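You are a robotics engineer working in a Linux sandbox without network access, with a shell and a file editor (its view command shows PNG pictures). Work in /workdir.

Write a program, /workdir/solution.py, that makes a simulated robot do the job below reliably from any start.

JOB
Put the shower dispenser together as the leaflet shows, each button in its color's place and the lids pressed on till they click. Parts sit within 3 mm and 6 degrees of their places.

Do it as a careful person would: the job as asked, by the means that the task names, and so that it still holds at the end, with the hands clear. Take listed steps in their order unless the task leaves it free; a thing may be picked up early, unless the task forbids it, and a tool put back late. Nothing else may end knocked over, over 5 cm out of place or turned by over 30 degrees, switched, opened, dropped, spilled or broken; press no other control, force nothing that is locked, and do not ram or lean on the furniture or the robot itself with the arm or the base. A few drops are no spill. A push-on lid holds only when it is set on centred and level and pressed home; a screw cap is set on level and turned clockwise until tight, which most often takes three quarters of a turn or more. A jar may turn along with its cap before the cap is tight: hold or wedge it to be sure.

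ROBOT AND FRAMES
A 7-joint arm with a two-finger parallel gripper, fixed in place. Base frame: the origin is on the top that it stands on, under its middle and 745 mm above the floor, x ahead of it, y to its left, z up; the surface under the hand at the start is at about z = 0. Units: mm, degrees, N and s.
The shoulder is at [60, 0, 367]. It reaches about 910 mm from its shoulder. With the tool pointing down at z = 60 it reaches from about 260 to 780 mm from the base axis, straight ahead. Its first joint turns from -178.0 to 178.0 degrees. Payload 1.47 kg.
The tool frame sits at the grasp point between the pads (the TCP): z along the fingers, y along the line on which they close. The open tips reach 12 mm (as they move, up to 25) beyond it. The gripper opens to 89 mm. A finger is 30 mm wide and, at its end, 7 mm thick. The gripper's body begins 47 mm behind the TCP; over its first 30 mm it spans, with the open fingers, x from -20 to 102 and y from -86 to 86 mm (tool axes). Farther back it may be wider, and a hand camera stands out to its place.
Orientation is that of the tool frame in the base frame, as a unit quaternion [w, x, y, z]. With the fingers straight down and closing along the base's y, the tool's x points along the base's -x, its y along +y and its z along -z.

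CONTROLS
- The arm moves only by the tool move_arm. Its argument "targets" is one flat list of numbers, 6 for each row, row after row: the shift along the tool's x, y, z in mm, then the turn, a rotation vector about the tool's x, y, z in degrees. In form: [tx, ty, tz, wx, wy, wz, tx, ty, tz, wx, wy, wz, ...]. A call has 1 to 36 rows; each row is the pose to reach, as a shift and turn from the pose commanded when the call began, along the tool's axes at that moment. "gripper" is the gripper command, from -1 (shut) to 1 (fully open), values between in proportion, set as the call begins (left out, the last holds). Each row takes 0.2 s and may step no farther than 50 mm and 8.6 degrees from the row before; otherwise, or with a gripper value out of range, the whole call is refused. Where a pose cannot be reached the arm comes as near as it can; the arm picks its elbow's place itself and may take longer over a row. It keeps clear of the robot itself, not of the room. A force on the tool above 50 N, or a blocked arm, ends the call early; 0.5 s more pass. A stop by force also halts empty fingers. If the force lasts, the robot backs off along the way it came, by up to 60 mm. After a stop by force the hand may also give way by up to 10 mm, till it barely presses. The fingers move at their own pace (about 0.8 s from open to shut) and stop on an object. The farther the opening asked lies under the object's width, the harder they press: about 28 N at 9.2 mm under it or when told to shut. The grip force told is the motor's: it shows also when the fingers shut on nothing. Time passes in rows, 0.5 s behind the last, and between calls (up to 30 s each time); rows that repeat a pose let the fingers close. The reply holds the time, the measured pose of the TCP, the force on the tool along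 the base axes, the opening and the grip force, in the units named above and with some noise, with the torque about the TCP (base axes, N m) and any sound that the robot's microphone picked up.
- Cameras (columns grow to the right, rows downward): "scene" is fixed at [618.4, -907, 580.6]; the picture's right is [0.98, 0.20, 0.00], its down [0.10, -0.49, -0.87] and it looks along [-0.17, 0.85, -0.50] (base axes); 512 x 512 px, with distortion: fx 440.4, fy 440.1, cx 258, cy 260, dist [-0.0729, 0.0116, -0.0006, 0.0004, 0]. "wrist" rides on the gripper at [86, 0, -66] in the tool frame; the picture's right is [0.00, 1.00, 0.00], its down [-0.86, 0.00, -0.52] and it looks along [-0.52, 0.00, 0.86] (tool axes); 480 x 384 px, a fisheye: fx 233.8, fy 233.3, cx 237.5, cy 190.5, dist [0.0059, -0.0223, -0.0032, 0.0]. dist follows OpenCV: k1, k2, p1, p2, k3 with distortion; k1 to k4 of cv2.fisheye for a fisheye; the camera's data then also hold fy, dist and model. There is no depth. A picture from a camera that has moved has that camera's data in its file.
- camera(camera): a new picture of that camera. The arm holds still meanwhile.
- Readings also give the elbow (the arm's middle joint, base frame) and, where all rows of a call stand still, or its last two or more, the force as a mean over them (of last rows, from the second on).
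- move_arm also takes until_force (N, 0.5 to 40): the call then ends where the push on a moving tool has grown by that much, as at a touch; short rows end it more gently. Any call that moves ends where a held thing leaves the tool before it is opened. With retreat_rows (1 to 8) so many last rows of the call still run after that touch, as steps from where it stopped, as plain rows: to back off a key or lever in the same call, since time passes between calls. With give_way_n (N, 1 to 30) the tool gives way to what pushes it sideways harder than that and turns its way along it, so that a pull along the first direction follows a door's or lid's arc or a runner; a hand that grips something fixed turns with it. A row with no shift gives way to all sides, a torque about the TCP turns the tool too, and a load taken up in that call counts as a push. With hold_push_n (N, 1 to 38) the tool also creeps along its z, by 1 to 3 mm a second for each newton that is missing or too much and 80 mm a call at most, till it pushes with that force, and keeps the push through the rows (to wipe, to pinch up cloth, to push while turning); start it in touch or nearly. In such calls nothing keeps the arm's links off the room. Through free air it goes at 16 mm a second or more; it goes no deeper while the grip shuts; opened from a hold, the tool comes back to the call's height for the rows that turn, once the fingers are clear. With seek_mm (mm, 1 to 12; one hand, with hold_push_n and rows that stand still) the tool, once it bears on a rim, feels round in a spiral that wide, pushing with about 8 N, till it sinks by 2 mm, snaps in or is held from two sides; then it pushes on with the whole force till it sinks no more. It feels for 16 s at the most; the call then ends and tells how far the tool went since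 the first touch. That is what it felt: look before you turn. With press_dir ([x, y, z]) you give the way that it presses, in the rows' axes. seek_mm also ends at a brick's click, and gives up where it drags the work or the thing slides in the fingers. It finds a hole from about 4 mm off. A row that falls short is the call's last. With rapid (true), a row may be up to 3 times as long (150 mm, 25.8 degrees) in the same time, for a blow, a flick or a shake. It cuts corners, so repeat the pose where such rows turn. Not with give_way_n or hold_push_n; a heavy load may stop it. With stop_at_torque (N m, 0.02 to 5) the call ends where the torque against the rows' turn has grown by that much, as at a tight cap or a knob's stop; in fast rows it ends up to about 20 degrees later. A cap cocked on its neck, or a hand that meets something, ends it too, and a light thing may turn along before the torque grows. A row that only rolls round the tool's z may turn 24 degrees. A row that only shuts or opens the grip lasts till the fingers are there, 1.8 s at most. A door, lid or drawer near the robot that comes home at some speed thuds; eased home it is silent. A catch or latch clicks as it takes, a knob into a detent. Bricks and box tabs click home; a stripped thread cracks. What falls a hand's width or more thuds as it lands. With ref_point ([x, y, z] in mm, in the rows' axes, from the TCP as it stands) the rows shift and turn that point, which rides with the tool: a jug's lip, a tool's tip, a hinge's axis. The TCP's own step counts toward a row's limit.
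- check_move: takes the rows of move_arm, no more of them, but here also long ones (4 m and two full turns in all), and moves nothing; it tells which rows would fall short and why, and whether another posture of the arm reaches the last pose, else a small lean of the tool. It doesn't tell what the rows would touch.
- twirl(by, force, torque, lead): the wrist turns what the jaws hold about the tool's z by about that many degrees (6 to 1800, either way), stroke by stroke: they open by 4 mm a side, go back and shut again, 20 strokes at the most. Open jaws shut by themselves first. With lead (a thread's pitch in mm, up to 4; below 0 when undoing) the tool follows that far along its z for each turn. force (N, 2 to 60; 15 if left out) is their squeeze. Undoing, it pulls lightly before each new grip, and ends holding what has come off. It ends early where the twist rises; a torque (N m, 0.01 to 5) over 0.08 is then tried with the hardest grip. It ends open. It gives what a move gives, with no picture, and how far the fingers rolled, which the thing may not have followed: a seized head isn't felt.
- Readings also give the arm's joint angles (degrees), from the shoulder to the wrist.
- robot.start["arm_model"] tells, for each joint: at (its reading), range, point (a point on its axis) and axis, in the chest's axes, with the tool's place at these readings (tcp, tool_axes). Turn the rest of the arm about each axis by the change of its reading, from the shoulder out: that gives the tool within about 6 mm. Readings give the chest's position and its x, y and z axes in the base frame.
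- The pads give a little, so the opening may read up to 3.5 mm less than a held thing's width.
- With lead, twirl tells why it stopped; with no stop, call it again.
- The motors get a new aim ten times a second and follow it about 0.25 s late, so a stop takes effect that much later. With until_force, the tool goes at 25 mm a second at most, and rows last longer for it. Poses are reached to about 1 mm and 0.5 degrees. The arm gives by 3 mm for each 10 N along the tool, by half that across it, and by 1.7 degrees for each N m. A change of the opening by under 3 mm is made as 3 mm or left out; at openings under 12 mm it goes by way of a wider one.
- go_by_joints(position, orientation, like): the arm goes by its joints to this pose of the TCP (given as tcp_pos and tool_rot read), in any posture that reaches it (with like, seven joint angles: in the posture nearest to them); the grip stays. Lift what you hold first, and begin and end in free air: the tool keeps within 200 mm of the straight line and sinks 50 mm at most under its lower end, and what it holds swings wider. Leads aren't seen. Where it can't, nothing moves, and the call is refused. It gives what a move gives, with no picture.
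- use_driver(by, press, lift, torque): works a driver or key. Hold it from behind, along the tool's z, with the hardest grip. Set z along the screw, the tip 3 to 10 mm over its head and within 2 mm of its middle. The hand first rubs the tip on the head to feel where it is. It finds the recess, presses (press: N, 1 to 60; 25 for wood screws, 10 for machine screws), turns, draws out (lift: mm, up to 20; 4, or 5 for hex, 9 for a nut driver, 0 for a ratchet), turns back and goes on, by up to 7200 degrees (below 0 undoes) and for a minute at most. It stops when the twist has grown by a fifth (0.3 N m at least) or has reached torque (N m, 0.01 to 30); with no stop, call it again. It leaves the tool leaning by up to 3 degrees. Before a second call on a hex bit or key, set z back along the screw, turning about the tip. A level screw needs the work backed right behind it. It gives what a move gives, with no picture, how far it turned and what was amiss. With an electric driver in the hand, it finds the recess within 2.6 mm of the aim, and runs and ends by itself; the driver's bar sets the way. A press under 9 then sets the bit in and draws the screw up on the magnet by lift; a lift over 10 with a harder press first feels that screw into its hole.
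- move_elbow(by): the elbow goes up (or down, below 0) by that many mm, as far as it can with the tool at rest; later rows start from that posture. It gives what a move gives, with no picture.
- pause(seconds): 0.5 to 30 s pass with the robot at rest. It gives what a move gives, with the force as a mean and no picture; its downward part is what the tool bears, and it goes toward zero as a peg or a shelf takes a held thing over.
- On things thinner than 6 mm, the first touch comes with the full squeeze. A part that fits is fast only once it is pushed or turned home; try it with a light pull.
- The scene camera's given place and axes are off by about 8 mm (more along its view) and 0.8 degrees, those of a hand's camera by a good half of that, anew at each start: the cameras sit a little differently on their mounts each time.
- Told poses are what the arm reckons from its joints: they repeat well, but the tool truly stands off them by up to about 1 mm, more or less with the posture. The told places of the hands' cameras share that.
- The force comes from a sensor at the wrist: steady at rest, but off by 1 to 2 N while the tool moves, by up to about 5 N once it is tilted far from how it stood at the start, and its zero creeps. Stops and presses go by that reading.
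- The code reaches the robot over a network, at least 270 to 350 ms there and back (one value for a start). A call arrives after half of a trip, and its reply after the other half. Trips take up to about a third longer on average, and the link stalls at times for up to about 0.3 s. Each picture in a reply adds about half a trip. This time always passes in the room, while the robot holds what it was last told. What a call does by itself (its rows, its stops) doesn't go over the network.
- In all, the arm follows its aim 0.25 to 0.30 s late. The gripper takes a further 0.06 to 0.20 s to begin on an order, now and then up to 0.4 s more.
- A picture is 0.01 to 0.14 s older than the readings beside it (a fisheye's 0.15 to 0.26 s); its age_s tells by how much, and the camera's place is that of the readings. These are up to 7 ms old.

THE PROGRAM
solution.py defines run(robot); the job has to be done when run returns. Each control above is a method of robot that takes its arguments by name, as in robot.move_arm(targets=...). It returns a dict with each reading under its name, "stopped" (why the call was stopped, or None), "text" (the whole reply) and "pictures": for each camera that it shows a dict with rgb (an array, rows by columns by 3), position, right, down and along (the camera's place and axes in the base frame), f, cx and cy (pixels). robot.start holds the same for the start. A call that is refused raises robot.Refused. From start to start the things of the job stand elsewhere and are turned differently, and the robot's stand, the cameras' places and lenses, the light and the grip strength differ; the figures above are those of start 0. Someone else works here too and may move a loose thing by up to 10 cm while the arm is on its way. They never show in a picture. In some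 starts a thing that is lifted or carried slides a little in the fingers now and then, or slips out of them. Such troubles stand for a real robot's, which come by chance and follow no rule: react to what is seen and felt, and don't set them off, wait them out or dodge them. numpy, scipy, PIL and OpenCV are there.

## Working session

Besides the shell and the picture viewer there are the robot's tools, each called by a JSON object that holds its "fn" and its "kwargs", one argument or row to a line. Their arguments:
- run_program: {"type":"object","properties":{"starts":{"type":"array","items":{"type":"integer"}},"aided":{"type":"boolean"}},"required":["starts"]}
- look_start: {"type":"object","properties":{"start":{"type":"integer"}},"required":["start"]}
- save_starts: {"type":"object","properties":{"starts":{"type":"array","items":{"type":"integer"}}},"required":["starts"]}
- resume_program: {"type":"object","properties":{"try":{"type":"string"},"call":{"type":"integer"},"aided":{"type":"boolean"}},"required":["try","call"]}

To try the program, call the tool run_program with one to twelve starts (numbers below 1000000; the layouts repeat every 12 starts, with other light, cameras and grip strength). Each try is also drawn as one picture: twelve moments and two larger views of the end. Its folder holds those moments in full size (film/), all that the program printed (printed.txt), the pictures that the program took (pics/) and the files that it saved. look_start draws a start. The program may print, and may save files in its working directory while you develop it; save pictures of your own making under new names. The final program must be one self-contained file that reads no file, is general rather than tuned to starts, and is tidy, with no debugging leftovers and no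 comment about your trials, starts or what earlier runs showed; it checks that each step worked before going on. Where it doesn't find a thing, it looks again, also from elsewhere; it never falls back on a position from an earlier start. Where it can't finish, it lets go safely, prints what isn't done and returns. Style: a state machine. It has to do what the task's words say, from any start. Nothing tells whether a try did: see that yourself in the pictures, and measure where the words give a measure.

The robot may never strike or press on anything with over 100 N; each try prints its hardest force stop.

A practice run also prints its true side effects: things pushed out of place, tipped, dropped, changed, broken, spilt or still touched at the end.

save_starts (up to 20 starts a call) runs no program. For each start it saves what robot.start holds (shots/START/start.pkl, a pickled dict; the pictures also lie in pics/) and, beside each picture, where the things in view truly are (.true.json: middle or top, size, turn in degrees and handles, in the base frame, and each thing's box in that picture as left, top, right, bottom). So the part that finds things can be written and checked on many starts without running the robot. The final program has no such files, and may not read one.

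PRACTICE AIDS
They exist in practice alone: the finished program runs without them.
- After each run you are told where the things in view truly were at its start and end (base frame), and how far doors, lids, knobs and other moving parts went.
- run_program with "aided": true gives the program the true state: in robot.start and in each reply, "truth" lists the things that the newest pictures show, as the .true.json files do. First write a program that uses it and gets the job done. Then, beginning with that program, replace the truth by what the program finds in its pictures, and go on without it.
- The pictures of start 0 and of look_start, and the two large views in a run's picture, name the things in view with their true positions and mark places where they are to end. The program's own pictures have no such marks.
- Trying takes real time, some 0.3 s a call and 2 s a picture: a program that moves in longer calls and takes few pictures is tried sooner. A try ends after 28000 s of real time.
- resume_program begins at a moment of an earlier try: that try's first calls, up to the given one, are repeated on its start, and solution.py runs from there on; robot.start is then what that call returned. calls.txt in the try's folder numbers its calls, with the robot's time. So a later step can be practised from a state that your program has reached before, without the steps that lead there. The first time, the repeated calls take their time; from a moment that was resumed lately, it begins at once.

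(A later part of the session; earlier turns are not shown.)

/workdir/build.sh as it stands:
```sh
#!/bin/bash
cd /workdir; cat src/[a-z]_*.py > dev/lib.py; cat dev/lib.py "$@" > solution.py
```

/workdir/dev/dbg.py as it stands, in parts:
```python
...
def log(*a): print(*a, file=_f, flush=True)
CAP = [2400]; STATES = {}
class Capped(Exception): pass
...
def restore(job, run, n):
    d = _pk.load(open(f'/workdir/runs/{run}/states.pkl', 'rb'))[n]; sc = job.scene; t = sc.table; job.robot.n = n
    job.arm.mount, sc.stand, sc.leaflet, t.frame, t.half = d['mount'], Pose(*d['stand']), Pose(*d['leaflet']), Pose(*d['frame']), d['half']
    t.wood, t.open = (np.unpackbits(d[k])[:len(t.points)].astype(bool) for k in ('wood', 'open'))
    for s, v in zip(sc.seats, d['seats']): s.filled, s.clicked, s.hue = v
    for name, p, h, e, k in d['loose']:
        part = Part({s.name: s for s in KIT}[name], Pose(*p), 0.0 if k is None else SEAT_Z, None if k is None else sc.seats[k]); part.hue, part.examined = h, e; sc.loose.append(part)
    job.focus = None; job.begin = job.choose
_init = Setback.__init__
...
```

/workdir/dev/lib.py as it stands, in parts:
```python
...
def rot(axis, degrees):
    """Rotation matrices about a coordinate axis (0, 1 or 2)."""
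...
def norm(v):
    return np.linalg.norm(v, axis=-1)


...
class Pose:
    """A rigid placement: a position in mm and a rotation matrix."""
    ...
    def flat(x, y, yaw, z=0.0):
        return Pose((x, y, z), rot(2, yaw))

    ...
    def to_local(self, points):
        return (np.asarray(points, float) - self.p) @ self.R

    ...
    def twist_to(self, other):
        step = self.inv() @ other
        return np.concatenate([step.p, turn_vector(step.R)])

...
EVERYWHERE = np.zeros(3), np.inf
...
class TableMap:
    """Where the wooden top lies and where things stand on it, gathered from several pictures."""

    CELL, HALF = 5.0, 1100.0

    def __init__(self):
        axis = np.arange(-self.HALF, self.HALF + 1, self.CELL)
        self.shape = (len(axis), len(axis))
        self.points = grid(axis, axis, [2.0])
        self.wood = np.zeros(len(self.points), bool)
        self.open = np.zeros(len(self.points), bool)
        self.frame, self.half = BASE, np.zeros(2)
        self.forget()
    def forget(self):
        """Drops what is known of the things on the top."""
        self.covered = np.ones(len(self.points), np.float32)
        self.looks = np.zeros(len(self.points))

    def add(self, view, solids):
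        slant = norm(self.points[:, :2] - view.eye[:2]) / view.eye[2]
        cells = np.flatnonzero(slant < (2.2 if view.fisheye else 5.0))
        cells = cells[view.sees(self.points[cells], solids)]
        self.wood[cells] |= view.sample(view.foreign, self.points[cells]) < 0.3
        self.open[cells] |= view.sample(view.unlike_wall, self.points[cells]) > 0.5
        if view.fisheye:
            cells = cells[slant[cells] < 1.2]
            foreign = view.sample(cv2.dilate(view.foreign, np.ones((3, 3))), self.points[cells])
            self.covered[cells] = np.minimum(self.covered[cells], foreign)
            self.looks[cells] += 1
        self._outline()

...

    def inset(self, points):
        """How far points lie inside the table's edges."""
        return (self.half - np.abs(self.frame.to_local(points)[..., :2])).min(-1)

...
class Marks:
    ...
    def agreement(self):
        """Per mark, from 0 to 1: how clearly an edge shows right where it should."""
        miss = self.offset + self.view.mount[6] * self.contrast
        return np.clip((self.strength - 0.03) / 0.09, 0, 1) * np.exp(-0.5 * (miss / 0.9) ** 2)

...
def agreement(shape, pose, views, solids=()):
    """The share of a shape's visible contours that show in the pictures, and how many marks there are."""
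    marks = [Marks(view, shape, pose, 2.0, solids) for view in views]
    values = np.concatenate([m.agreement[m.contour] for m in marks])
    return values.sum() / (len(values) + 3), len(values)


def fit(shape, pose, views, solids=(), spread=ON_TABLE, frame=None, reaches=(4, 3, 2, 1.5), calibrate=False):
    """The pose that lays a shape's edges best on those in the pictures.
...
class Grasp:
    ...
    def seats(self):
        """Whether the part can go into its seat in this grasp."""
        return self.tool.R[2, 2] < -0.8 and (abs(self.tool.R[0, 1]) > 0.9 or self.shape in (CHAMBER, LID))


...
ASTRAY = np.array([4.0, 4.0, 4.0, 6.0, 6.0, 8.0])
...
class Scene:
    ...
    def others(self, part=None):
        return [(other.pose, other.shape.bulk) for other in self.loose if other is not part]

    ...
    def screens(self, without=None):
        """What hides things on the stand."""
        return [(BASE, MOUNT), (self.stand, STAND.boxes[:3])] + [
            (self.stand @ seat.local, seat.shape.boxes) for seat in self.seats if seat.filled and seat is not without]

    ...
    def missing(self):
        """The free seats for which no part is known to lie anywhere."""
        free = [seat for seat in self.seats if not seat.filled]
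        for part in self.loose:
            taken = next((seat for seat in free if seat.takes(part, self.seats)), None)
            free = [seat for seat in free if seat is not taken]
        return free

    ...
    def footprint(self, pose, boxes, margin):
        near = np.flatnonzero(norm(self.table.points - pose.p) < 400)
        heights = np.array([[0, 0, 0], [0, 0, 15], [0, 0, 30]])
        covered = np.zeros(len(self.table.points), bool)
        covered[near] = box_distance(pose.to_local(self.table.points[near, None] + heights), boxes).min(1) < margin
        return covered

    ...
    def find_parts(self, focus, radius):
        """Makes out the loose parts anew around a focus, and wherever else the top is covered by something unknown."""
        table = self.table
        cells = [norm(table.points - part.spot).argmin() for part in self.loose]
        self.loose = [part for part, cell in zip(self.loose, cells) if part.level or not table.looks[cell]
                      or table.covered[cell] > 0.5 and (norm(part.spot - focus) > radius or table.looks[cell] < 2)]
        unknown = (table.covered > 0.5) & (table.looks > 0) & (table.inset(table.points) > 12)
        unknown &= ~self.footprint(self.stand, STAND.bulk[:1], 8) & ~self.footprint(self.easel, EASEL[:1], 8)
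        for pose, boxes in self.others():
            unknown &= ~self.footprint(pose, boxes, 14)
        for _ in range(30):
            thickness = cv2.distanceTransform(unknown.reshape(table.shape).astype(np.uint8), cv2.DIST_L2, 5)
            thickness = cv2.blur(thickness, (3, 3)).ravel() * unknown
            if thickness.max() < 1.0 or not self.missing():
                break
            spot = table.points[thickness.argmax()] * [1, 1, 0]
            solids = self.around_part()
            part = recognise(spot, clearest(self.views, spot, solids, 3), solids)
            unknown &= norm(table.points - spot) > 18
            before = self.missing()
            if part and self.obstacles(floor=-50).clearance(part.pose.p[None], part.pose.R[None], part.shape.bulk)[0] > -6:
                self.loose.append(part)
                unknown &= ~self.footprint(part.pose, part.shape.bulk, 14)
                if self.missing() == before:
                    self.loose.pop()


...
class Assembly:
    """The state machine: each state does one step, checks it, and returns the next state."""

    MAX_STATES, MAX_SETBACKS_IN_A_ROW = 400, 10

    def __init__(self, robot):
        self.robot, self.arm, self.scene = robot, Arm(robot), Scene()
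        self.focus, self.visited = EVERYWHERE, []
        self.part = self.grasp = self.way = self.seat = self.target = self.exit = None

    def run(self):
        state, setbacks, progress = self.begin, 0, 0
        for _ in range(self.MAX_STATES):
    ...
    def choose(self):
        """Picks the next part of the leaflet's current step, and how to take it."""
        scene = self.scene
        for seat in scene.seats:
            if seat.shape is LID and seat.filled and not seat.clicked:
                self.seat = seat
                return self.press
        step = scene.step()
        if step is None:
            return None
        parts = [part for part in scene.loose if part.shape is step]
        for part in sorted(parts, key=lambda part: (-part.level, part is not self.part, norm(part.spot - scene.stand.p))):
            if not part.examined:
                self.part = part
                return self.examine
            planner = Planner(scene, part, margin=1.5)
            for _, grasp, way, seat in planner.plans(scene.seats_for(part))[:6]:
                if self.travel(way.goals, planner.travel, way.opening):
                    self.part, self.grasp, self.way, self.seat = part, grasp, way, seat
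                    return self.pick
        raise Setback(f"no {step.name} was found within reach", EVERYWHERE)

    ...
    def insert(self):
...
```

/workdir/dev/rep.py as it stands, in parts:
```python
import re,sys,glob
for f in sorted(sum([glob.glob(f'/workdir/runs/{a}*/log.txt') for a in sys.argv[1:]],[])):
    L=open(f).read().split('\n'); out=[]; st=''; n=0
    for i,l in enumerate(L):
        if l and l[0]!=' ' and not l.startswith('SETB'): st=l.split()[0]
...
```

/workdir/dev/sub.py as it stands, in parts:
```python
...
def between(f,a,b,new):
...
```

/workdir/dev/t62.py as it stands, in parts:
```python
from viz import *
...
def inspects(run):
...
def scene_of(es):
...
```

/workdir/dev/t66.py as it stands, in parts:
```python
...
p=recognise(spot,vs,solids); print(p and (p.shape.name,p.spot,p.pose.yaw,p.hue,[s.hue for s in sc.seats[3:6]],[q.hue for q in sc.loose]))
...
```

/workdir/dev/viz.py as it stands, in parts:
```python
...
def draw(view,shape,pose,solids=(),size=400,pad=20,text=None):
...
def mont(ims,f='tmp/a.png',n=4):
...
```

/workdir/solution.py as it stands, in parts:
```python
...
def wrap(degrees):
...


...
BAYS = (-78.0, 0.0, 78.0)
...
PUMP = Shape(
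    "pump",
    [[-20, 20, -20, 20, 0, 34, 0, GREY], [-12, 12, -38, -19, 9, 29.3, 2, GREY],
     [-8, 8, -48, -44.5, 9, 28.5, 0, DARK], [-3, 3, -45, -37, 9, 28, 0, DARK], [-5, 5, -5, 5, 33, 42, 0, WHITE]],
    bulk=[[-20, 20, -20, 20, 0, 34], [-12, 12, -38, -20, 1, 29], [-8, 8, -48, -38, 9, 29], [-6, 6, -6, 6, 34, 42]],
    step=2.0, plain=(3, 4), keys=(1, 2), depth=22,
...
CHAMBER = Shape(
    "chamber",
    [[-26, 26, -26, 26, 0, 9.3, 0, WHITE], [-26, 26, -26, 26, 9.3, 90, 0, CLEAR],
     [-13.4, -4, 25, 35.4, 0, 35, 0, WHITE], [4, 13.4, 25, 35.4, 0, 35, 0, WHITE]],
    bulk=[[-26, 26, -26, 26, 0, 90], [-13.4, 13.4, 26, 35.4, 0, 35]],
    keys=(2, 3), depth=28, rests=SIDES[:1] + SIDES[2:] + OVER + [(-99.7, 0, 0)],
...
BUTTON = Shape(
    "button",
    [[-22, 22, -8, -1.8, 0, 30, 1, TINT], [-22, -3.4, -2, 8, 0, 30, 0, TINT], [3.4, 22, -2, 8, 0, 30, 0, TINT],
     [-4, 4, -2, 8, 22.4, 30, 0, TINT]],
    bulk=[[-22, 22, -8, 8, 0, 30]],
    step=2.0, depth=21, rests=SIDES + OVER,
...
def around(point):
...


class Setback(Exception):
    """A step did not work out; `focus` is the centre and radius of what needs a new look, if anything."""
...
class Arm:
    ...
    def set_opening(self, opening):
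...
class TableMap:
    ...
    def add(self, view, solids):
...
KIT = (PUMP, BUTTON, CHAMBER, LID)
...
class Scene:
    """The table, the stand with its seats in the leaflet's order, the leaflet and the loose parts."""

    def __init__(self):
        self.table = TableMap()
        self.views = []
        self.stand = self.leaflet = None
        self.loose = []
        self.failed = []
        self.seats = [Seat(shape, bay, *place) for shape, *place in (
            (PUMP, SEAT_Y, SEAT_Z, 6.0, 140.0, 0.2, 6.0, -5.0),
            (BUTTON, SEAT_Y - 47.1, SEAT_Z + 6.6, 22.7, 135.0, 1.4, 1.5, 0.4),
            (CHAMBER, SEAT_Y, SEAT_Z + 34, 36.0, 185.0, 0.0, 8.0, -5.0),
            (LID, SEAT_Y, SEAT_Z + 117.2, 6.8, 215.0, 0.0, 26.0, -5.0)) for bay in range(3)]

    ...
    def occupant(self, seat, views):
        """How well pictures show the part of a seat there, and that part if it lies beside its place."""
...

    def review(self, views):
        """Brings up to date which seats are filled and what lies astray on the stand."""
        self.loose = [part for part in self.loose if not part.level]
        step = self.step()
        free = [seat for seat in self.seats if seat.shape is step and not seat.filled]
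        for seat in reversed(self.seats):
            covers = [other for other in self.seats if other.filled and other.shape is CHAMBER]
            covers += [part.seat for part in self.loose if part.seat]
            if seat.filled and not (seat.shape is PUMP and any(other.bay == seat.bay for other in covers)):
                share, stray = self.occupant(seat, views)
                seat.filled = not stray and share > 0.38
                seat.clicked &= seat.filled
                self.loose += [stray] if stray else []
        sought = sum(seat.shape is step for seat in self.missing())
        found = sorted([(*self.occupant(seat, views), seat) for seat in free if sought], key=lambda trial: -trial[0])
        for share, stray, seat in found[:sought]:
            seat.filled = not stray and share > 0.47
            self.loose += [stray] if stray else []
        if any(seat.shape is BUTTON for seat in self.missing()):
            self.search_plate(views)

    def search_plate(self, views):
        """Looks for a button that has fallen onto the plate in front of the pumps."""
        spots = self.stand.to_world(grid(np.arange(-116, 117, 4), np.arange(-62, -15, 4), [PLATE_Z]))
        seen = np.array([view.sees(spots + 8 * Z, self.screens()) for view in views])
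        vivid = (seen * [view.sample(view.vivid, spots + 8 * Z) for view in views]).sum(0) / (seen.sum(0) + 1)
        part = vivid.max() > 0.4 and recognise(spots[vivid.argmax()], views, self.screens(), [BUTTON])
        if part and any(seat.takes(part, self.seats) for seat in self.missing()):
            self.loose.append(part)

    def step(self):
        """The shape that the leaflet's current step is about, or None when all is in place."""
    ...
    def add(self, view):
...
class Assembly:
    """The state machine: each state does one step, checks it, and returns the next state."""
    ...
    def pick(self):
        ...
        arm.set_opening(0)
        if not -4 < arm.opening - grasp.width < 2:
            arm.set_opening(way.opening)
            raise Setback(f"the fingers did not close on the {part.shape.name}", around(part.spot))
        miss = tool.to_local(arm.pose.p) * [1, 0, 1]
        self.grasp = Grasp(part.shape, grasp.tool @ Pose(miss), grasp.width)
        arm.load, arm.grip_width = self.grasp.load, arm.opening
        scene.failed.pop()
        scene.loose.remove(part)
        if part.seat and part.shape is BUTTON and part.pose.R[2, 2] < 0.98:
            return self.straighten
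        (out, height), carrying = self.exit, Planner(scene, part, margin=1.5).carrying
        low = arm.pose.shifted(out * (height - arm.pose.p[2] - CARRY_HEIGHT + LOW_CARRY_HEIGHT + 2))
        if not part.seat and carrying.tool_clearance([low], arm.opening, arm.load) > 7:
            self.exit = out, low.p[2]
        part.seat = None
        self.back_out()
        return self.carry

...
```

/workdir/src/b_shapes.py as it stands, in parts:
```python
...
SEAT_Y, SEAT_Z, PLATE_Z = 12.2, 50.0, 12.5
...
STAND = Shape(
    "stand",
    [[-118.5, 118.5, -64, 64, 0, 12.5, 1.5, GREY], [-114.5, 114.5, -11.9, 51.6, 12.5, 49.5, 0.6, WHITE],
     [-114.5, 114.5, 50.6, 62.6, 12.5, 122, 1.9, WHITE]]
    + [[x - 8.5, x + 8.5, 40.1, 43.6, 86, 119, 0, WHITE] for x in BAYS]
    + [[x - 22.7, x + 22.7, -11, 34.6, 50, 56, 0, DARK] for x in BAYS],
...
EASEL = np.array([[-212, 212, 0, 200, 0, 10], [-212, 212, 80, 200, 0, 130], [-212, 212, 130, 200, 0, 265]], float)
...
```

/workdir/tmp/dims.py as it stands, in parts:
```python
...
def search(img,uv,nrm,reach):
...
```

View /workdir/tmp/a.png

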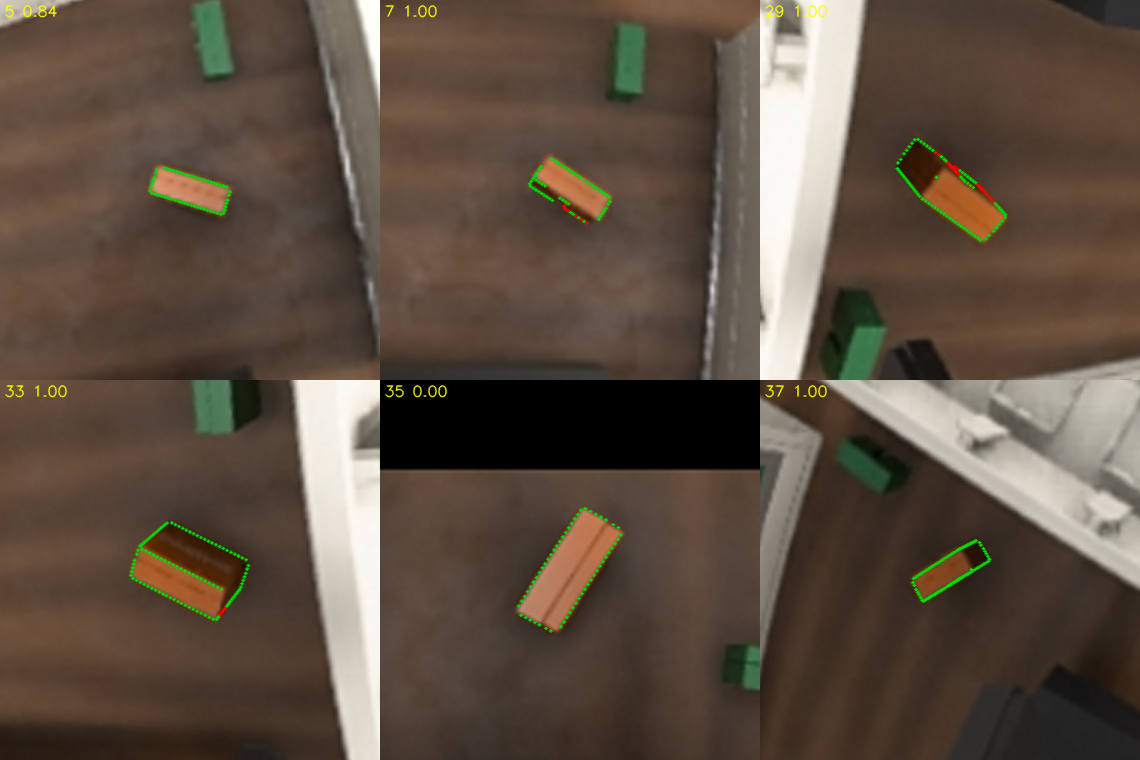

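```bash
cd /workdir; export OMP_NUM_THREADS=1; python3 - <<'E'
import sys; sys.path.insert(0,'dev'); from sub import *
sub('f_table','''    """Where the wooden top lies and where things stand on it, gathered from several pictures."""
''','''    """Where the wooden top lies and where things stand on it, gathered from several pictures.

    A cell is `covered` if all pictures of it show something else than wood, and `suspect` if all but one do."""
''')
sub('f_table','''        self.covered = np.ones(len(self.points), np.float32)
''','''        self.covered, self.suspect = np.ones((2, len(self.points)), np.float32)
''')
sub('f_table','''            self.covered[cells] = np.minimum(self.covered[cells], foreign)
''','''            self.covered[cells], self.suspect[cells], _ = np.sort([self.covered[cells], self.suspect[cells], foreign], 0)
''')
between('j_scene','''        unknown = (table.covered > 0.5)''','''            spot = table.points[thickness''','''        unknown = (table.looks > 0) & (table.inset(table.points) > 12)
        unknown &= ~self.footprint(self.stand, STAND.bulk[:1], 8) & ~self.footprint(self.easel, EASEL[:1], 8)
        for pose, boxes in self.others():
            unknown &= ~self.footprint(pose, boxes, 14)
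        for _ in range(30):
            thickness = table.thickness(unknown & (table.covered > 0.5))
            if thickness.max() < 1.0:
                thickness = table.thickness(unknown & (table.suspect > 0.5) & (table.looks > 2))
            if thickness.max() < 1.0 or not self.missing():
                break
''')
sub('f_table','''    def inset(self, points):''','''    def thickness(self, cells):
        """How deep each cell lies inside a set of cells."""
        depth = cv2.distanceTransform(cells.reshape(self.shape).astype(np.uint8), cv2.DIST_L2, 5)
        return cv2.blur(depth, (3, 3)).ravel() * cells

    def inset(self, points):''')
sub('k_job','''    MAX_STATES, MAX_SETBACKS_IN_A_ROW = 400, 10
''','''    MAX_STATES, MAX_SETBACKS_IN_A_ROW, MAX_SEARCHES = 400, 10, 3
''')
sub('k_job','''        self.focus, self.visited = EVERYWHERE, []
''','''        self.focus, self.visited, self.searches = EVERYWHERE, [], 0
''')
sub('k_job','''                    self.part, self.grasp, self.way, self.seat = part, grasp, way, seat
                    return self.pick
        raise''','''                    self.part, self.grasp, self.way, self.seat, self.searches = part, grasp, way, seat, 0
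                    return self.pick
        self.searches += 1
        if self.searches > self.MAX_SEARCHES:
            return None
        raise''')
E
./build.sh dev/dbg.py; cd dev; python3 t66.py | tail -8; cd ..; cat > dev/tw_r1.py <<'E'
def tweak(job):
    s = job.robot.start; p = np.array(s['tcp_pos']); CAP[0] = 3500
    for run, n in (('035_start0', 292), ('035_start4', 441)):
        line = [l for l in open(f'/workdir/runs/{run}/log.txt') if l.startswith('   #') and '->' in l and int(l.split()[0][1:]) <= n][-1]
        if norm(np.array(re.search(r'-> \[([^\]]*)\]', line).group(1).split(), float) - p) < 3:
            restore(job, run, n); job.begin = job.inspect; job.scene.loose = [p for p in job.scene.loose if abs(job.scene.stand.to_local(p.spot)[:2] / [125, 70]).max() > 1]
E
./build.sh dev/dbg.py dev/tw_r1.py
```

```text
  try [420. 190.   0.] lid 1.8
  try [-100.  275.    0.] pump 2.3
  try [-185.  315.    0.] pump 2.4
  try [230. 115.   0.] pump 2.3
  try [-310.  290.    0.] button 1.2
  try [165. 405.   0.] button 0.7
  try [110.  -5.   0.] None 0.0
  try [120. 320.   0.] button 0.8
```

{"fn": "resume_program", "kwargs": {
  "try": "035_start0",
  "call": 292,
  "aided": true
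}}

```text
start 0: the program ran to its end; ended at 1899 s after 258 calls; force stops 0; side effects: none; picture: runs/036_start0/film.png
truly, at the start (base frame, mm): dispenser stand middle [370.0, -154.0, 61.0], turned -135.0 degrees; pump middle [166.0, 87.0, 21.0], turned 149.0 degrees; orange button middle [184.0, 224.0, 15.0], turned -41.0 degrees; soap chamber middle [575.0, -181.0, 45.0], turned -52.0 degrees; pump middle [489.0, 175.0, 21.0], turned -90.0 degrees; purple button middle [541.0, -54.0, 15.0], turned -73.0 degrees; soap chamber middle [375.0, 34.0, 45.0], turned 143.0 degrees; pump middle [106.0, 272.0, 21.0], turned 122.0 degrees; green button middle [472.0, 70.0, 15.0], turned -26.0 degrees; soap chamber middle [782.0, -226.0, 45.0], turned 35.0 degrees; chamber lid middle [596.0, -329.0, 11.0], turned 35.0 degrees; chamber lid middle [757.0, -58.0, 11.0], turned 113.0 degrees; chamber lid middle [462.0, -289.0, 11.0], turned 172.0 degrees
truly, at the end (base frame, mm): dispenser stand middle [370.0, -154.0, 61.0], turned -135.0 degrees; pump middle [424.0, -97.0, 71.0], turned -135.0 degrees; orange button middle [184.0, 224.0, 15.0], turned -41.0 degrees; soap chamber middle [575.0, -181.0, 45.0], turned -52.0 degrees; pump middle [360.0, -143.0, 71.0], turned -135.0 degrees; purple button middle [341.0, -125.0, 49.0], turned -135.0 degrees; soap chamber middle [375.0, 34.0, 45.0], turned 143.0 degrees; pump middle [313.0, -207.0, 71.0], turned -135.0 degrees; green button middle [472.0, 70.0, 15.0], turned -26.0 degrees; soap chamber middle [782.0, -226.0, 45.0], turned 35.0 degrees; chamber lid middle [596.0, -329.0, 11.0], turned 35.0 degrees; chamber lid middle [757.0, -58.0, 11.0], turned 113.0 degrees; chamber lid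 middle [462.0, -289.0, 11.0], turned 172.0 degrees; leaflet middle [306.0, 442.0, 133.0], turned -46.0 degrees
Setback: a part has left its place.
Setback: the pump is not where it was seen.
Setback: no pump was found within reach.
Setback: no pump was found within reach.
Setback: no pump was found within reach.
Not done: middle pump, left button, middle button, right button, left chamber, middle chamber, right chamber, left lid, middle lid, right lid.
```

```bash
cd /workdir; ls runs | tail -3; cut -c1-200 runs/036_start0/log.txt | grep -v "go_by\|look_from" | sed -n 1,150p
```

```text
035_start8
035_start9
036_start0
inspect t=0  
     refit_stand stand agree 0.73/768 at [ 370.1 -153.3    0. ] rot [0. 0.] yaw -135.3
     seated pump agree 0.70/389 at [ 323.2 -217.4   50. ] rot [-0.3 -0.3] yaw -134.9
     seated pump agree 0.66/390 at [ 433.4 -107.3   50.7] rot [-0.   0.2] yaw -135.3
     seated pump agree 0.27/440 at [ 377.7 -161.9   51. ] rot [-0.   0.2] yaw -135.0
     review x.x......... []
SETBACK a part has left its place
recover t=689  
   #301 698s move_arm {'gripper': 1.0} -> [ 330.5 -149.3  229.6] F[ 0.2  1.  -0.3] w88.8 
   #302 look 3 ['recover', 'run']
survey t=698  
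     unmoved stand agree 0.80/907 at [ 370.3 -153.5    0.1] rot [0.1 0. ] yaw -135.2
inspect t=709  
     refit_stand stand agree 0.71/768 at [ 370.1 -153.2    0. ] rot [0. 0.] yaw -135.2
     parts [('chamber', 784, -227, 36), ('lid', 758, -59, 23), ('lid', 597, -330, 35), ('button', 473, 71, -25), ('button', 184, 225, 139), ('button', 339, -122, -67, [1.0, -0.0, 0.0]), ('chamber', 57
     seated pump agree 0.69/388 at [ 323.3 -217.4   49.8] rot [-0.4 -0.1] yaw -134.9
     seated pump agree 0.67/390 at [ 433.5 -107.2   50.2] rot [-0.4  0.4] yaw -135.3
     seated pump agree 0.26/469 at [ 377.4 -161.6   51.2] rot [-0.1  0.1] yaw -134.5
     review x.x......... []
find_parts t=724  
     parts [('chamber', 784, -227, 36), ('lid', 758, -59, 23), ('lid', 597, -330, 35), ('button', 473, 71, -25), ('button', 184, 225, 139), ('button', 339, -124, -130), ('chamber', 576, -181, -54), ('
survey t=724  
     unmoved stand agree 0.80/907 at [ 370.3 -153.5    0.1] rot [0.1 0. ] yaw -135.2
inspect t=775  
     refit_stand stand agree 0.72/807 at [ 370.3 -153.2    0. ] rot [0. 0.] yaw -135.2
     parts [('button', 339, -124, -130), ('chamber', 785, -226, 36), ('chamber', 576, -181, -54), ('lid', 758, -59, 23), ('lid', 597, -329, 35), ('chamber', 376, 35, 143), ('lid', 463, -290, 82), ('bu
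     seated pump agree 0.72/395 at [ 323.5 -217.1   50.1] rot [-0.2 -0.1] yaw -135.0
     seated pump agree 0.71/352 at [ 433.7 -106.8   50.3] rot [-0.7  0.4] yaw -135.0
     seated pump agree 0.24/427 at [ 378.  -161.6   51.4] rot [-0.1  0.3] yaw -134.5
     review x.x......... [('middle pump', 0.1, -33.9, 2.6, 99.9, 0.4, -1.1)]
find_parts t=804  
     parts [('pump', 342, -125, -136, [-0.0, 1.0, -0.0]), ('button', 340, -126, -119), ('chamber', 785, -226, 36), ('chamber', 576, -181, -54), ('lid', 758, -59, 23), ('lid', 597, -329, 35), ('chamber
   state 335
choose t=804  
pick t=839 pump 
   #338 841s move_arm {'gripper': 0.25984251968503935} -> [ 343.6 -125.7  214.4] F[ 0.3  1.4 -0.7] w55.9 
   #339 look 16 ['pick', 'run']
     locate pump agree 0.20/99 at [ 355.5 -138.9   53.1] rot [98.8  0.7] yaw -136.6
SETBACK the pump is not where it was seen
recover t=841 pump 
   #340 844s move_arm {'gripper': 1.0} -> [ 343.4 -125.4  213.3] F[ 0.3  1.4 -0.7] w88.8 
   #341 look 17 ['recover', 'run']
survey t=844 pump 
     unmoved stand agree 0.77/876 at [ 370.4 -153.7   -0.1] rot [ 0.1 -0. ] yaw -135.2
inspect t=856 pump 
     refit_stand stand agree 0.72/768 at [ 370.  -153.3    0. ] rot [0. 0.] yaw -135.3
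     parts [('pump', 342, -125, -136, [-0.0, 1.0, -0.0]), ('button', 340, -126, -119), ('chamber', 785, -226, 36), ('chamber', 576, -181, -54), ('lid', 758, -59, 23), ('lid', 597, -329, 35), ('button'
     seated pump agree 0.71/391 at [ 323.3 -217.2   50.2] rot [-0.4 -0.1] yaw -135.1
     seated pump agree 0.66/391 at [ 433.4 -107.2   50.2] rot [-0.2 -0. ] yaw -135.4
     seated pump agree 0.29/468 at [ 377.6 -161.8   51.5] rot [0.1 0.1] yaw -135.1
     review x.x......... []
find_parts t=871 pump 
     parts [('chamber', 785, -226, 36), ('chamber', 576, -181, -54), ('lid', 758, -59, 23), ('lid', 597, -329, 35), ('button', 473, 71, -27), ('button', 184, 225, 138), ('button', 340, -126, -134), ('
survey t=871 pump 
     unmoved stand agree 0.77/877 at [ 370.4 -153.7   -0.1] rot [ 0.1 -0. ] yaw -135.2
inspect t=909 pump 
     refit_stand stand agree 0.71/768 at [ 370.1 -153.3    0. ] rot [0. 0.] yaw -135.2
     parts [('button', 340, -126, -134), ('chamber', 784, -226, 36), ('chamber', 576, -181, -53), ('lid', 758, -58, 22), ('lid', 597, -329, 35), ('chamber', 376, 35, 143), ('lid', 463, -290, 82), ('bu
     seated pump agree 0.70/389 at [ 323.2 -217.3   50. ] rot [-0.4 -0.2] yaw -135.0
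     seated pump agree 0.66/390 at [ 433.5 -107.    50.2] rot [-0.3  0.4] yaw -135.2
     seated pump agree 0.23/411 at [ 377.8 -161.8   50.7] rot [-0.   0.5] yaw -134.7
     review x.x......... []
find_parts t=925 pump 
     parts [('button', 340, -121, -54, [1.0, -0.0, 0.0]), ('chamber', 784, -226, 36), ('chamber', 576, -181, -53), ('lid', 758, -58, 22), ('lid', 597, -329, 35), ('chamber', 376, 35, 143), ('lid', 463
   #370 967s move_arm  -> [  -2.4 -323.3  381.4] F[ 0.2  0.9 -0.6] w88.8 
   #372 971s move_arm  -> [ 129.2 -259.4  378.4] F[ 0.2  0.9 -0.6] w88.8 
     parts [('button', 340, -121, -54, [1.0, -0.0, 0.0]), ('chamber', 783, -226, 36), ('chamber', 576, -181, -53), ('lid', 758, -58, 22), ('lid', 597, -329, 35), ('chamber', 376, 35, 143), ('lid', 463
     parts [('button', 340, -121, -54, [1.0, -0.0, 0.0]), ('chamber', 783, -226, 36), ('chamber', 576, -181, -53), ('lid', 758, -58, 22), ('lid', 597, -329, 35), ('chamber', 376, 35, 143), ('lid', 463
     parts [('button', 340, -121, -54, [1.0, -0.0, 0.0]), ('chamber', 783, -226, 36), ('chamber', 576, -181, -53), ('lid', 758, -58, 22), ('lid', 597, -329, 35), ('chamber', 376, 35, 143), ('lid', 463
     parts [('button', 340, -121, -54, [1.0, -0.0, 0.0]), ('chamber', 783, -226, 36), ('chamber', 576, -181, -53), ('lid', 758, -58, 22), ('lid', 597, -329, 35), ('chamber', 376, 35, 143), ('lid', 463
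     parts [('button', 340, -121, -54, [1.0, -0.0, 0.0]), ('chamber', 784, -227, 36), ('chamber', 576, -181, -53), ('lid', 758, -58, 22), ('chamber', 376, 35, 143), ('lid', 597, -329, 35), ('lid', 463
     parts [('button', 340, -121, -54, [1.0, -0.0, 0.0]), ('chamber', 784, -227, 36), ('chamber', 576, -181, -53), ('lid', 758, -58, 22), ('chamber', 376, 35, 143), ('lid', 597, -329, 35), ('lid', 463
     parts [('button', 340, -121, -54, [1.0, -0.0, 0.0]), ('chamber', 784, -227, 36), ('chamber', 576, -181, -53), ('lid', 758, -58, 22), ('chamber', 376, 35, 143), ('lid', 597, -329, 35), ('lid', 463
   state 395
choose t=1147 pump 
SETBACK no pump was found within reach
recover t=1147 pump 
   #396 1168s move_arm {'gripper': 1.0} -> [ 60.1 410.5 368.2] F[ 0.4  1.3 -0.8] w88.8 
   #397 look 36 ['recover', 'run']
survey t=1168 pump 
   #411 1197s move_arm  -> [ 111.2 -298.   375.7] F[ 0.1  1.3 -0.9] w88.8 
   #413 1200s move_arm  -> [ 129.2 -259.5  379.4] F[ 0.   1.5 -0.7] w88.8 
     unmoved stand agree 0.72/1183 at [ 370.9 -153.5   -0.2] rot [ 0.1 -0. ] yaw -135.1
inspect t=1204 pump 
     refit_stand stand agree 0.71/767 at [ 369.9 -153.1    0. ] rot [0. 0.] yaw -135.2
     parts [('button', 340, -121, -54, [1.0, -0.0, 0.0]), ('chamber', 784, -226, 36), ('chamber', 576, -181, -54), ('lid', 759, -59, 23), ('chamber', 376, 35, 143), ('lid', 597, -329, 35), ('lid', 464
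     seated pump agree 0.72/388 at [ 323.  -217.2   49.9] rot [-0.6 -0.3] yaw -134.9
     seated pump agree 0.65/390 at [ 433.4 -106.8   49.9] rot [-0.5  0.2] yaw -135.0
     seated pump agree 0.28/469 at [ 378.3 -161.1   51.4] rot [-0.1 -0.3] yaw -137.1
     review x.x......... []
find_parts t=1224 pump 
     parts [('button', 340, -121, 81, [-1.0, -0.0, -0.0]), ('chamber', 784, -226, 36), ('chamber', 576, -181, -54), ('lid', 759, -59, 23), ('chamber', 376, 35, 143), ('lid', 597, -329, 35), ('lid', 46
     parts [('button', 340, -121, 81, [-1.0, -0.0, -0.0]), ('chamber', 784, -226, 36), ('chamber', 576, -181, -54), ('lid', 759, -59, 23), ('chamber', 376, 35, 143), ('lid', 597, -329, 35), ('lid', 46
     parts [('button', 340, -121, 81, [-1.0, -0.0, -0.0]), ('chamber', 784, -226, 36), ('chamber', 576, -181, -54), ('lid', 758, -59, 22), ('chamber', 376, 35, 143), ('lid', 597, -329, 35), ('lid', 46
     parts [('button', 340, -121, 81, [-1.0, -0.0, -0.0]), ('chamber', 784, -226, 36), ('chamber', 576, -181, -54), ('lid', 758, -59, 22), ('chamber', 376, 35, 143), ('lid', 597, -329, 35), ('lid', 46
     parts [('button', 340, -121, 81, [-1.0, -0.0, -0.0]), ('chamber', 784, -226, 36), ('chamber', 576, -181, -54), ('lid', 758, -59, 22), ('chamber', 376, 35, 143), ('lid', 597, -329, 35), ('lid', 46
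     parts [('button', 340, -121, 81, [-1.0, -0.0, -0.0]), ('chamber', 784, -226, 36), ('chamber', 576, -181, -54), ('lid', 758, -59, 22), ('chamber', 376, 35, 143), ('lid', 597, -330, 35), ('lid', 46
     parts [('button', 340, -121, 81, [-1.0, -0.0, -0.0]), ('chamber', 784, -226, 36), ('chamber', 576, -181, -54), ('lid', 758, -59, 22), ('lid', 597, -330, 35), ('chamber', 376, 35, 143), ('lid', 46
     parts [('button', 340, -121, 81, [-1.0, -0.0, -0.0]), ('chamber', 784, -226, 36), ('chamber', 576, -181, -54), ('lid', 758, -59, 22), ('lid', 597, -330, 35), ('chamber', 376, 35, 143), ('lid', 46
     parts [('button', 340, -121, 81, [-1.0, -0.0, -0.0]), ('chamber', 784, -226, 36), ('chamber', 576, -181, -54), ('lid', 758, -59, 22), ('lid', 597, -330, 35), ('chamber', 376, 35, 143), ('lid', 46
   state 448
choose t=1436 pump 
SETBACK no pump was found within reach
recover t=1436 pump 
   #449 1454s move_arm {'gripper': 1.0} -> [-46.4 396.2 367.8] F[ 0.8  1.3 -0.9] w88.8 
   #450 look 54 ['recover', 'run']
survey t=1454 pump 
     unmoved stand agree 0.72/1138 at [ 370.4 -153.4    0. ] rot [ 0. -0.] yaw -135.2
inspect t=1484 pump 
     refit_stand stand agree 0.71/768 at [ 370.  -153.2    0. ] rot [0. 0.] yaw -135.3
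     parts [('button', 340, -121, 81, [-1.0, -0.0, -0.0]), ('chamber', 783, -226, 35), ('chamber', 576, -181, -54), ('chamber', 376, 34, 142), ('lid', 597, -329, 35), ('lid', 758, -59, 23), ('lid', 46
     seated pump agree 0.72/391 at [ 323.2 -217.2   50.3] rot [-0.3 -0.2] yaw -135.1
     seated pump agree 0.65/391 at [ 433.2 -107.2   50.4] rot [-0.4 -0. ] yaw -135.3
     seated pump agree 0.27/468 at [ 378.  -161.5   51.3] rot [0.2 0.1] yaw -135.0
     review x.x......... []
find_parts t=1500 pump 
     parts [('button', 340, -126, -134), ('chamber', 783, -226, 35), ('chamber', 576, -181, -54), ('chamber', 376, 34, 142), ('lid', 597, -329, 35), ('lid', 758, -59, 23), ('lid', 463, -290, 82), ('bu
     parts [('button', 340, -126, -134), ('chamber', 783, -226, 35), ('chamber', 576, -181, -54), ('chamber', 376, 34, 142), ('lid', 597, -329, 35), ('lid', 758, -59, 23), ('lid', 463, -290, 82), ('bu
   #481 1570s move_arm  -> [ 139.6 -301.9  347.8] F[ 1.   1.5 -1. ] w88.8 
   #483 1574s move_arm  -> [ 129.2 -258.9  379.2] F[ 1.2  1.4 -1. ] w88.8 
     parts [('button', 340, -126, -134), ('chamber', 783, -226, 36), ('chamber', 576, -181, -54), ('chamber', 376, 34, 142), ('lid', 597, -329, 35), ('lid', 758, -59, 23), ('lid', 463, -289, 82), ('bu
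     parts [('button', 340, -126, -134), ('chamber', 782, -226, 35), ('chamber', 576, -181, -54), ('chamber', 376, 35, 143), ('lid', 597, -329, 35), ('lid', 758, -59, 23), ('lid', 463, -289, 82), ('bu
     parts [('button', 340, -126, -134), ('chamber', 782, -226, 35), ('chamber', 576, -181, -54), ('chamber', 376, 35, 143), ('lid', 597, -329, 35), ('lid', 758, -59, 23), ('lid', 463, -289, 82), ('bu
     parts [('button', 340, -126, -134), ('chamber', 576, -181, -54), ('chamber', 782, -225, 36), ('chamber', 376, 35, 143), ('lid', 757, -59, 23), ('lid', 596, -329, 35), ('lid', 463, -289, 82), ('bu
     parts [('button', 340, -126, -134), ('chamber', 782, -225, 36), ('chamber', 576, -182, -53), ('chamber', 376, 35, 144), ('lid', 757, -59, 23), ('lid', 596, -329, 35), ('lid', 463, -289, 82), ('bu
     parts [('button', 340, -126, -134), ('chamber', 782, -225, 36), ('chamber', 576, -182, -53), ('chamber', 376, 35, 144), ('lid', 757, -59, 23), ('lid', 596, -329, 35), ('lid', 463, -289, 82), ('bu
   state 500
choose t=1667 pump 
SETBACK no pump was found within reach
recover t=1667 pump 
   #501 1684s move_arm {'gripper': 1.0} -> [111.4 191.6 380. ] F[ 1.1  1.4 -1.2] w88.8 
   #502 look 71 ['recover', 'run']
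survey t=1684 pump 
   #513 1706s move_arm  -> [ 334.5 -254.2  448. ] F[ 1.   1.2 -1.1] w88.8 
   #515 1711s move_arm  -> [ 194.7 -232.   379.1] F[ 0.8  1.3 -1. ] w88.8 
     unmoved stand agree 0.70/1150 at [ 370.2 -153.1   -0.3] rot [0.1 0. ] yaw -135.2
inspect t=1717 pump 
     refit_stand stand agree 0.72/768 at [ 370.  -153.2    0. ] rot [0. 0.] yaw -135.2
     parts [('button', 340, -126, -134), ('chamber', 784, -226, 37), ('chamber', 576, -181, -54), ('chamber', 376, 35, 142), ('lid', 758, -59, 22), ('lid', 596, -329, 35), ('lid', 463, -290, 82), ('bu
     seated pump agree 0.69/388 at [ 323.  -217.3   49.9] rot [-0.6 -0.4] yaw -134.8
     seated pump agree 0.65/392 at [ 433.4 -107.1   50.2] rot [-0.3  0.1] yaw -135.0
     seated pump agree 0.26/469 at [ 377.4 -161.7   51.5] rot [-0.2  0.5] yaw -135.4
     review x.x......... []
find_parts t=1734 pump 
     parts [('button', 340, -121, -50, [1.0, -0.0, 0.0]), ('chamber', 784, -226, 37), ('chamber', 576, -181, -54), ('chamber', 376, 35, 142), ('lid', 758, -59, 22), ('lid', 596, -329, 35), ('lid', 463
     parts [('button', 340, -121, -50, [1.0, -0.0, 0.0]), ('chamber', 784, -226, 37), ('chamber', 576, -181, -54), ('chamber', 376, 35, 142), ('lid', 758, -59, 22), ('lid', 596, -329, 35), ('lid', 463
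     parts [('button', 340, -121, -50, [1.0, -0.0, 0.0]), ('chamber', 784, -226, 36), ('chamber', 576, -181, -54), ('chamber', 376, 35, 143), ('lid', 758, -59, 22), ('lid', 596, -329, 35), ('lid', 463
     parts [('button', 340, -121, -50, [1.0, -0.0, 0.0]), ('chamber', 784, -226, 36), ('chamber', 576, -181, -53), ('lid', 758, -59, 22), ('chamber', 376, 35, 144), ('lid', 597, -329, 35), ('lid', 463
     parts [('button', 340, -121, -50, [1.0, -0.0, 0.0]), ('chamber', 784, -226, 36), ('chamber', 576, -181, -53), ('lid', 758, -59, 22), ('chamber', 376, 35, 144), ('lid', 597, -329, 35), ('lid', 463
     parts [('button', 340, -121, -50, [1.0, -0.0, 0.0]), ('chamber', 576, -181, -53), ('chamber', 783, -226, 37), ('lid', 758, -59, 23), ('chamber', 376, 35, 144), ('lid', 597, -329, 35), ('lid', 463
```

```bash
cd /workdir; export OMP_NUM_THREADS=1; python3 - <<'E'
import sys; sys.path.insert(0,'dev'); from sub import *
between('j_scene','    def review(','    def search_plate','''    def review(self, views):
        """Brings up to date which seats are filled and what lies astray on the stand, from the top down."""
        self.loose = [part for part in self.loose if not part.level]
        for shape in reversed(KIT):
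            covers = [seat for seat in self.seats if seat.filled and seat.shape is CHAMBER]
            covers += [part.seat for part in self.loose if part.seat]
            free = []
            for seat in (seat for seat in self.seats if seat.shape is shape):
                if shape is PUMP and any(cover.bay == seat.bay for cover in covers):
                    seat.filled = True
                elif seat.filled:
                    self.enter(seat, *self.occupant(seat, views), least=0.38)
                elif shape in self.handled:
                    free.append(seat)
            sought = sum(seat.shape is shape for seat in self.missing())
            found = [(seat, *self.occupant(seat, views)) for seat in free if sought]
            for trial in sorted(found, key=lambda trial: -trial[1])[:sought]:
                self.enter(*trial, least=0.47)
        if not any(part.level for part in self.loose) and any(seat.shape is BUTTON for seat in self.missing()):
            self.search_plate(views)

    def enter(self, seat, share, stray, least):
        seat.filled = not stray and share > least
        seat.clicked &= seat.filled
        self.loose += [stray] if stray else []

''')
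sub('j_scene','''        self.failed = []
''','''        self.failed = []
        self.handled = set()
''')
sub('j_scene','''    """The table, the stand with its seats in the leaflet's order, the leaflet and the loose parts."""
''','''    """The table, the stand with its seats in the leaflet's order, the leaflet and the loose parts.

    `failed` lists tool poses that have led nowhere, and `handled` the shapes that have been picked up."""
''')
sub('k_job','''        scene.loose.remove(part)
''','''        scene.loose.remove(part)
        scene.handled.add(part.shape)
''')
s=open('dev/dbg.py').read().replace("    job.focus = None; job.begin = job.choose","    sc.handled = {s.shape for s in sc.seats if s.filled} | {sc.step()}\n    job.focus = None; job.begin = job.choose")
open('dev/dbg.py','w').write(s)
E
cat > dev/tw_r1.py <<'E'
def tweak(job):
    s = job.robot.start; p = np.array(s['tcp_pos'])
    for run, n in (('035_start0', 292), ('035_start4', 441)):
        line = [l for l in open(f'/workdir/runs/{run}/log.txt') if l.startswith('   #') and '->' in l and int(l.split()[0][1:]) <= n][-1]
        if norm(np.array(re.search(r'-> \[([^\]]*)\]', line).group(1).split(), float) - p) < 3:
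            restore(job, run, n); job.begin = job.inspect; job.scene.loose = [p for p in job.scene.loose if abs(job.scene.stand.to_local(p.spot)[:2] / [125, 70]).max() > 1]
            job.scene.handled |= {PUMP, BUTTON}
    CAP[0] = s['time_s'] + 900
    ins = Assembly.insert; done = set()
    def insert(self):
        if self.seat.shape is CHAMBER: raise Capped()
        if self.seat.shape is BUTTON and self.seat not in done:
            done.add(self.seat); log('DROP', self.seat); self.arm.load = None; self.arm.set_opening(self.arm.opening + 8)
            raise Setback("the button slipped out of the fingers", around(self.arm.pose.p))
        return ins(self)
    Assembly.insert = insert
    rv = Scene.review
    def review(self, views):
        rv(self, views)
        for t in job.robot.truth or []:
            c = self.stand.to_local(np.array(t['centre'], float))
            if t['name'] not in ('leaflet', 'dispenser stand') and abs(c[0]) < 170 and abs(c[1]) < 115:
                ok = t['tilt'] < 3 and min(abs(c[0] - b) for b in BAYS) < 3 and min(abs(c[2] - z) for z in (71, 72, 129, 178)) < 2.5
                if not ok: log('     TRUTH', t['name'], c, 'yaw', round(wrap(t['yaw'] - self.stand.yaw)), 'tilt', t['tilt'])
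    Scene.review = review
E
./build.sh dev/dbg.py dev/tw_r1.py; python3 -c "import ast;ast.parse(open('solution.py').read())"
```

```text
(no output)
```

{"fn": "resume_program", "kwargs": {
  "try": "035_start0",
  "call": 292,
  "aided": true
}}

```text
start 0: the program ran to its end; ended at 1583 s after 234 calls; force stops 0; side effects: none; picture: runs/037_start0/film.png
truly, at the start (base frame, mm): dispenser stand middle [370.0, -154.0, 61.0], turned -135.0 degrees; pump middle [166.0, 87.0, 21.0], turned 149.0 degrees; orange button middle [184.0, 224.0, 15.0], turned -41.0 degrees; soap chamber middle [575.0, -181.0, 45.0], turned -52.0 degrees; pump middle [489.0, 175.0, 21.0], turned -90.0 degrees; purple button middle [541.0, -54.0, 15.0], turned -73.0 degrees; soap chamber middle [375.0, 34.0, 45.0], turned 143.0 degrees; pump middle [106.0, 272.0, 21.0], turned 122.0 degrees; green button middle [472.0, 70.0, 15.0], turned -26.0 degrees; soap chamber middle [782.0, -226.0, 45.0], turned 35.0 degrees; chamber lid middle [596.0, -329.0, 11.0], turned 35.0 degrees; chamber lid middle [757.0, -58.0, 11.0], turned 113.0 degrees; chamber lid middle [462.0, -289.0, 11.0], turned 172.0 degrees
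truly, at the end (base frame, mm): dispenser stand middle [370.0, -154.0, 61.0], turned -135.0 degrees; pump middle [424.0, -97.0, 71.0], turned -135.0 degrees; orange button middle [184.0, 224.0, 15.0], turned -41.0 degrees; soap chamber middle [575.0, -181.0, 45.0], turned -52.0 degrees; pump middle [369.0, -152.0, 71.0], turned -135.0 degrees; purple button middle [345.0, -128.0, 72.0], turned -135.0 degrees; soap chamber middle [375.0, 34.0, 45.0], turned 143.0 degrees; pump middle [290.0, -179.0, 53.0], turned -140.0 degrees; soap chamber middle [782.0, -226.0, 45.0], turned 35.0 degrees; chamber lid middle [596.0, -329.0, 11.0], turned 35.0 degrees; chamber lid middle [757.0, -58.0, 11.0], turned 113.0 degrees; chamber lid middle [462.0, -289.0, 11.0], turned 172.0 degrees; leaflet middle [306.0, 442.0, 133.0], turned -46.0 degrees
Setback: the button slipped out of the fingers.
Setback: no pump was found within reach.
Setback: no pump was found within reach.
CAPPED
```

```bash
cd /workdir; python3 dev/rep.py 037 | cut -c1-1500; grep -E "DROP|TRUTH|review|SETB" runs/037_start0/log.txt | cut -c1-200
```

```text
037_start0 <xxx......... [('middle button', 0.4, 3.8, -18.8, 40.4, 0.1, -0.2)]> straighten@32 b85x-1 [button slipped out of fingers@76] <xx..x....... []> <xx..x....... []> [no pump was found within reach@183] <xx..x....... []> [no pump was found within reach@266] <xx..x....... [('right pump', -2.0, -33.8, 13.5, 80.2, -3.2, -3.1)]>
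     review xxx......... [('middle button', 0.4, 3.8, -18.8, 40.4, 0.1, -0.2)]
     TRUTH pump [ -0.2 -14.4  71. ] yaw 0 tilt 41
     TRUTH purple button [  0.6 -40.6  49. ] yaw 0 tilt 41
DROP right button
SETBACK the button slipped out of the fingers
     review xx..x....... []
     TRUTH pump [ 75.  -38.1  53. ] yaw -5 tilt 90
     TRUTH green button [ 74.3 -40.2  20. ] yaw -4 tilt 90
     review xx..x....... []
     TRUTH pump [ 75. -38.  53.] yaw -5 tilt 90
     TRUTH green button [ 74.3 -40.1  20. ] yaw -4 tilt 90
SETBACK no pump was found within reach
     review xx..x....... []
     TRUTH pump [ 74.9 -38.1  53. ] yaw -5 tilt 90
     TRUTH green button [ 74.2 -40.2  20. ] yaw -4 tilt 90
SETBACK no pump was found within reach
     review xx..x....... [('right pump', -2.0, -33.8, 13.5, 80.2, -3.2, -3.1)]
     TRUTH pump [ 74.9 -38.   53. ] yaw -5 tilt 90
     TRUTH green button [ 74.2 -40.1  20. ] yaw -4 tilt 90
```

```bash
cd /workdir; export OMP_NUM_THREADS=1; cat > dev/t68.py <<'E'
from t62 import *
ims=[]
for run,k,bay,tr in (('037_start0',1,2,(75,-38.1,-5)),('037_start0',2,2,(75,-38.1,-5)),('035_start8',6,0,(-78.5,-39.4,-25))):
    es=inspects(run)[k]; sc,views=scene_of(es); s=sc.seats[bay]; sc.seats[3+bay].filled=False
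    P=sc.stand@Pose.flat(*tr)@Pose((0, 21, PLATE_Z + 54.5), rot(0, 90))
    for reaches in ((6,4,3,2,1.5),(4,3,2,1.5),(3,2,1.5)):
        p=fit(PUMP,P,views,sc.screens(s),ASTRAY,P,reaches); print(run,k,len(views),f'{agreement(PUMP,P,views,sc.screens(s))[0]:.2f} -> {agreement(PUMP,p,views,sc.screens(s))}',P.twist_to(p))
    ims+=[draw(v,PUMP,P,sc.screens(s),size=400,pad=30) for v in views]
mont(ims,'/workdir/tmp/a.png',n=3)
E
cd dev; python3 t68.py
```

```text
037_start0 1 3 0.63 -> (np.float64(0.637579111217986), 316) [-0.03 -0.46 -0.05 -0.26  0.25  0.48]
037_start0 1 3 0.63 -> (np.float64(0.6366560220148422), 316) [-0.02 -0.45 -0.05 -0.25  0.24  0.48]
037_start0 1 3 0.63 -> (np.float64(0.6331450207849014), 316) [-0.03 -0.46 -0.05 -0.25  0.23  0.47]
037_start0 2 3 0.66 -> (np.float64(0.6672608970778319), 316) [ 0.06 -0.5  -0.15 -0.09  0.07  0.26]
037_start0 2 3 0.66 -> (np.float64(0.669163428511162), 316) [ 0.06 -0.51 -0.14 -0.08  0.1   0.29]
037_start0 2 3 0.66 -> (np.float64(0.6688713367168386), 316) [ 0.05 -0.51 -0.14 -0.11  0.08  0.26]
035_start8 6 3 0.59 -> (np.float64(0.7433528273013481), 318) [-0.44  0.71  0.81 -0.15 -0.59 -0.31]
035_start8 6 3 0.59 -> (np.float64(0.7435933882746879), 318) [-0.46  0.67  0.82 -0.16 -0.58 -0.3 ]
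035_start8 6 3 0.59 -> (np.float64(0.7440566914323883), 318) [-0.48  0.65  0.81 -0.16 -0.57 -0.28]
```

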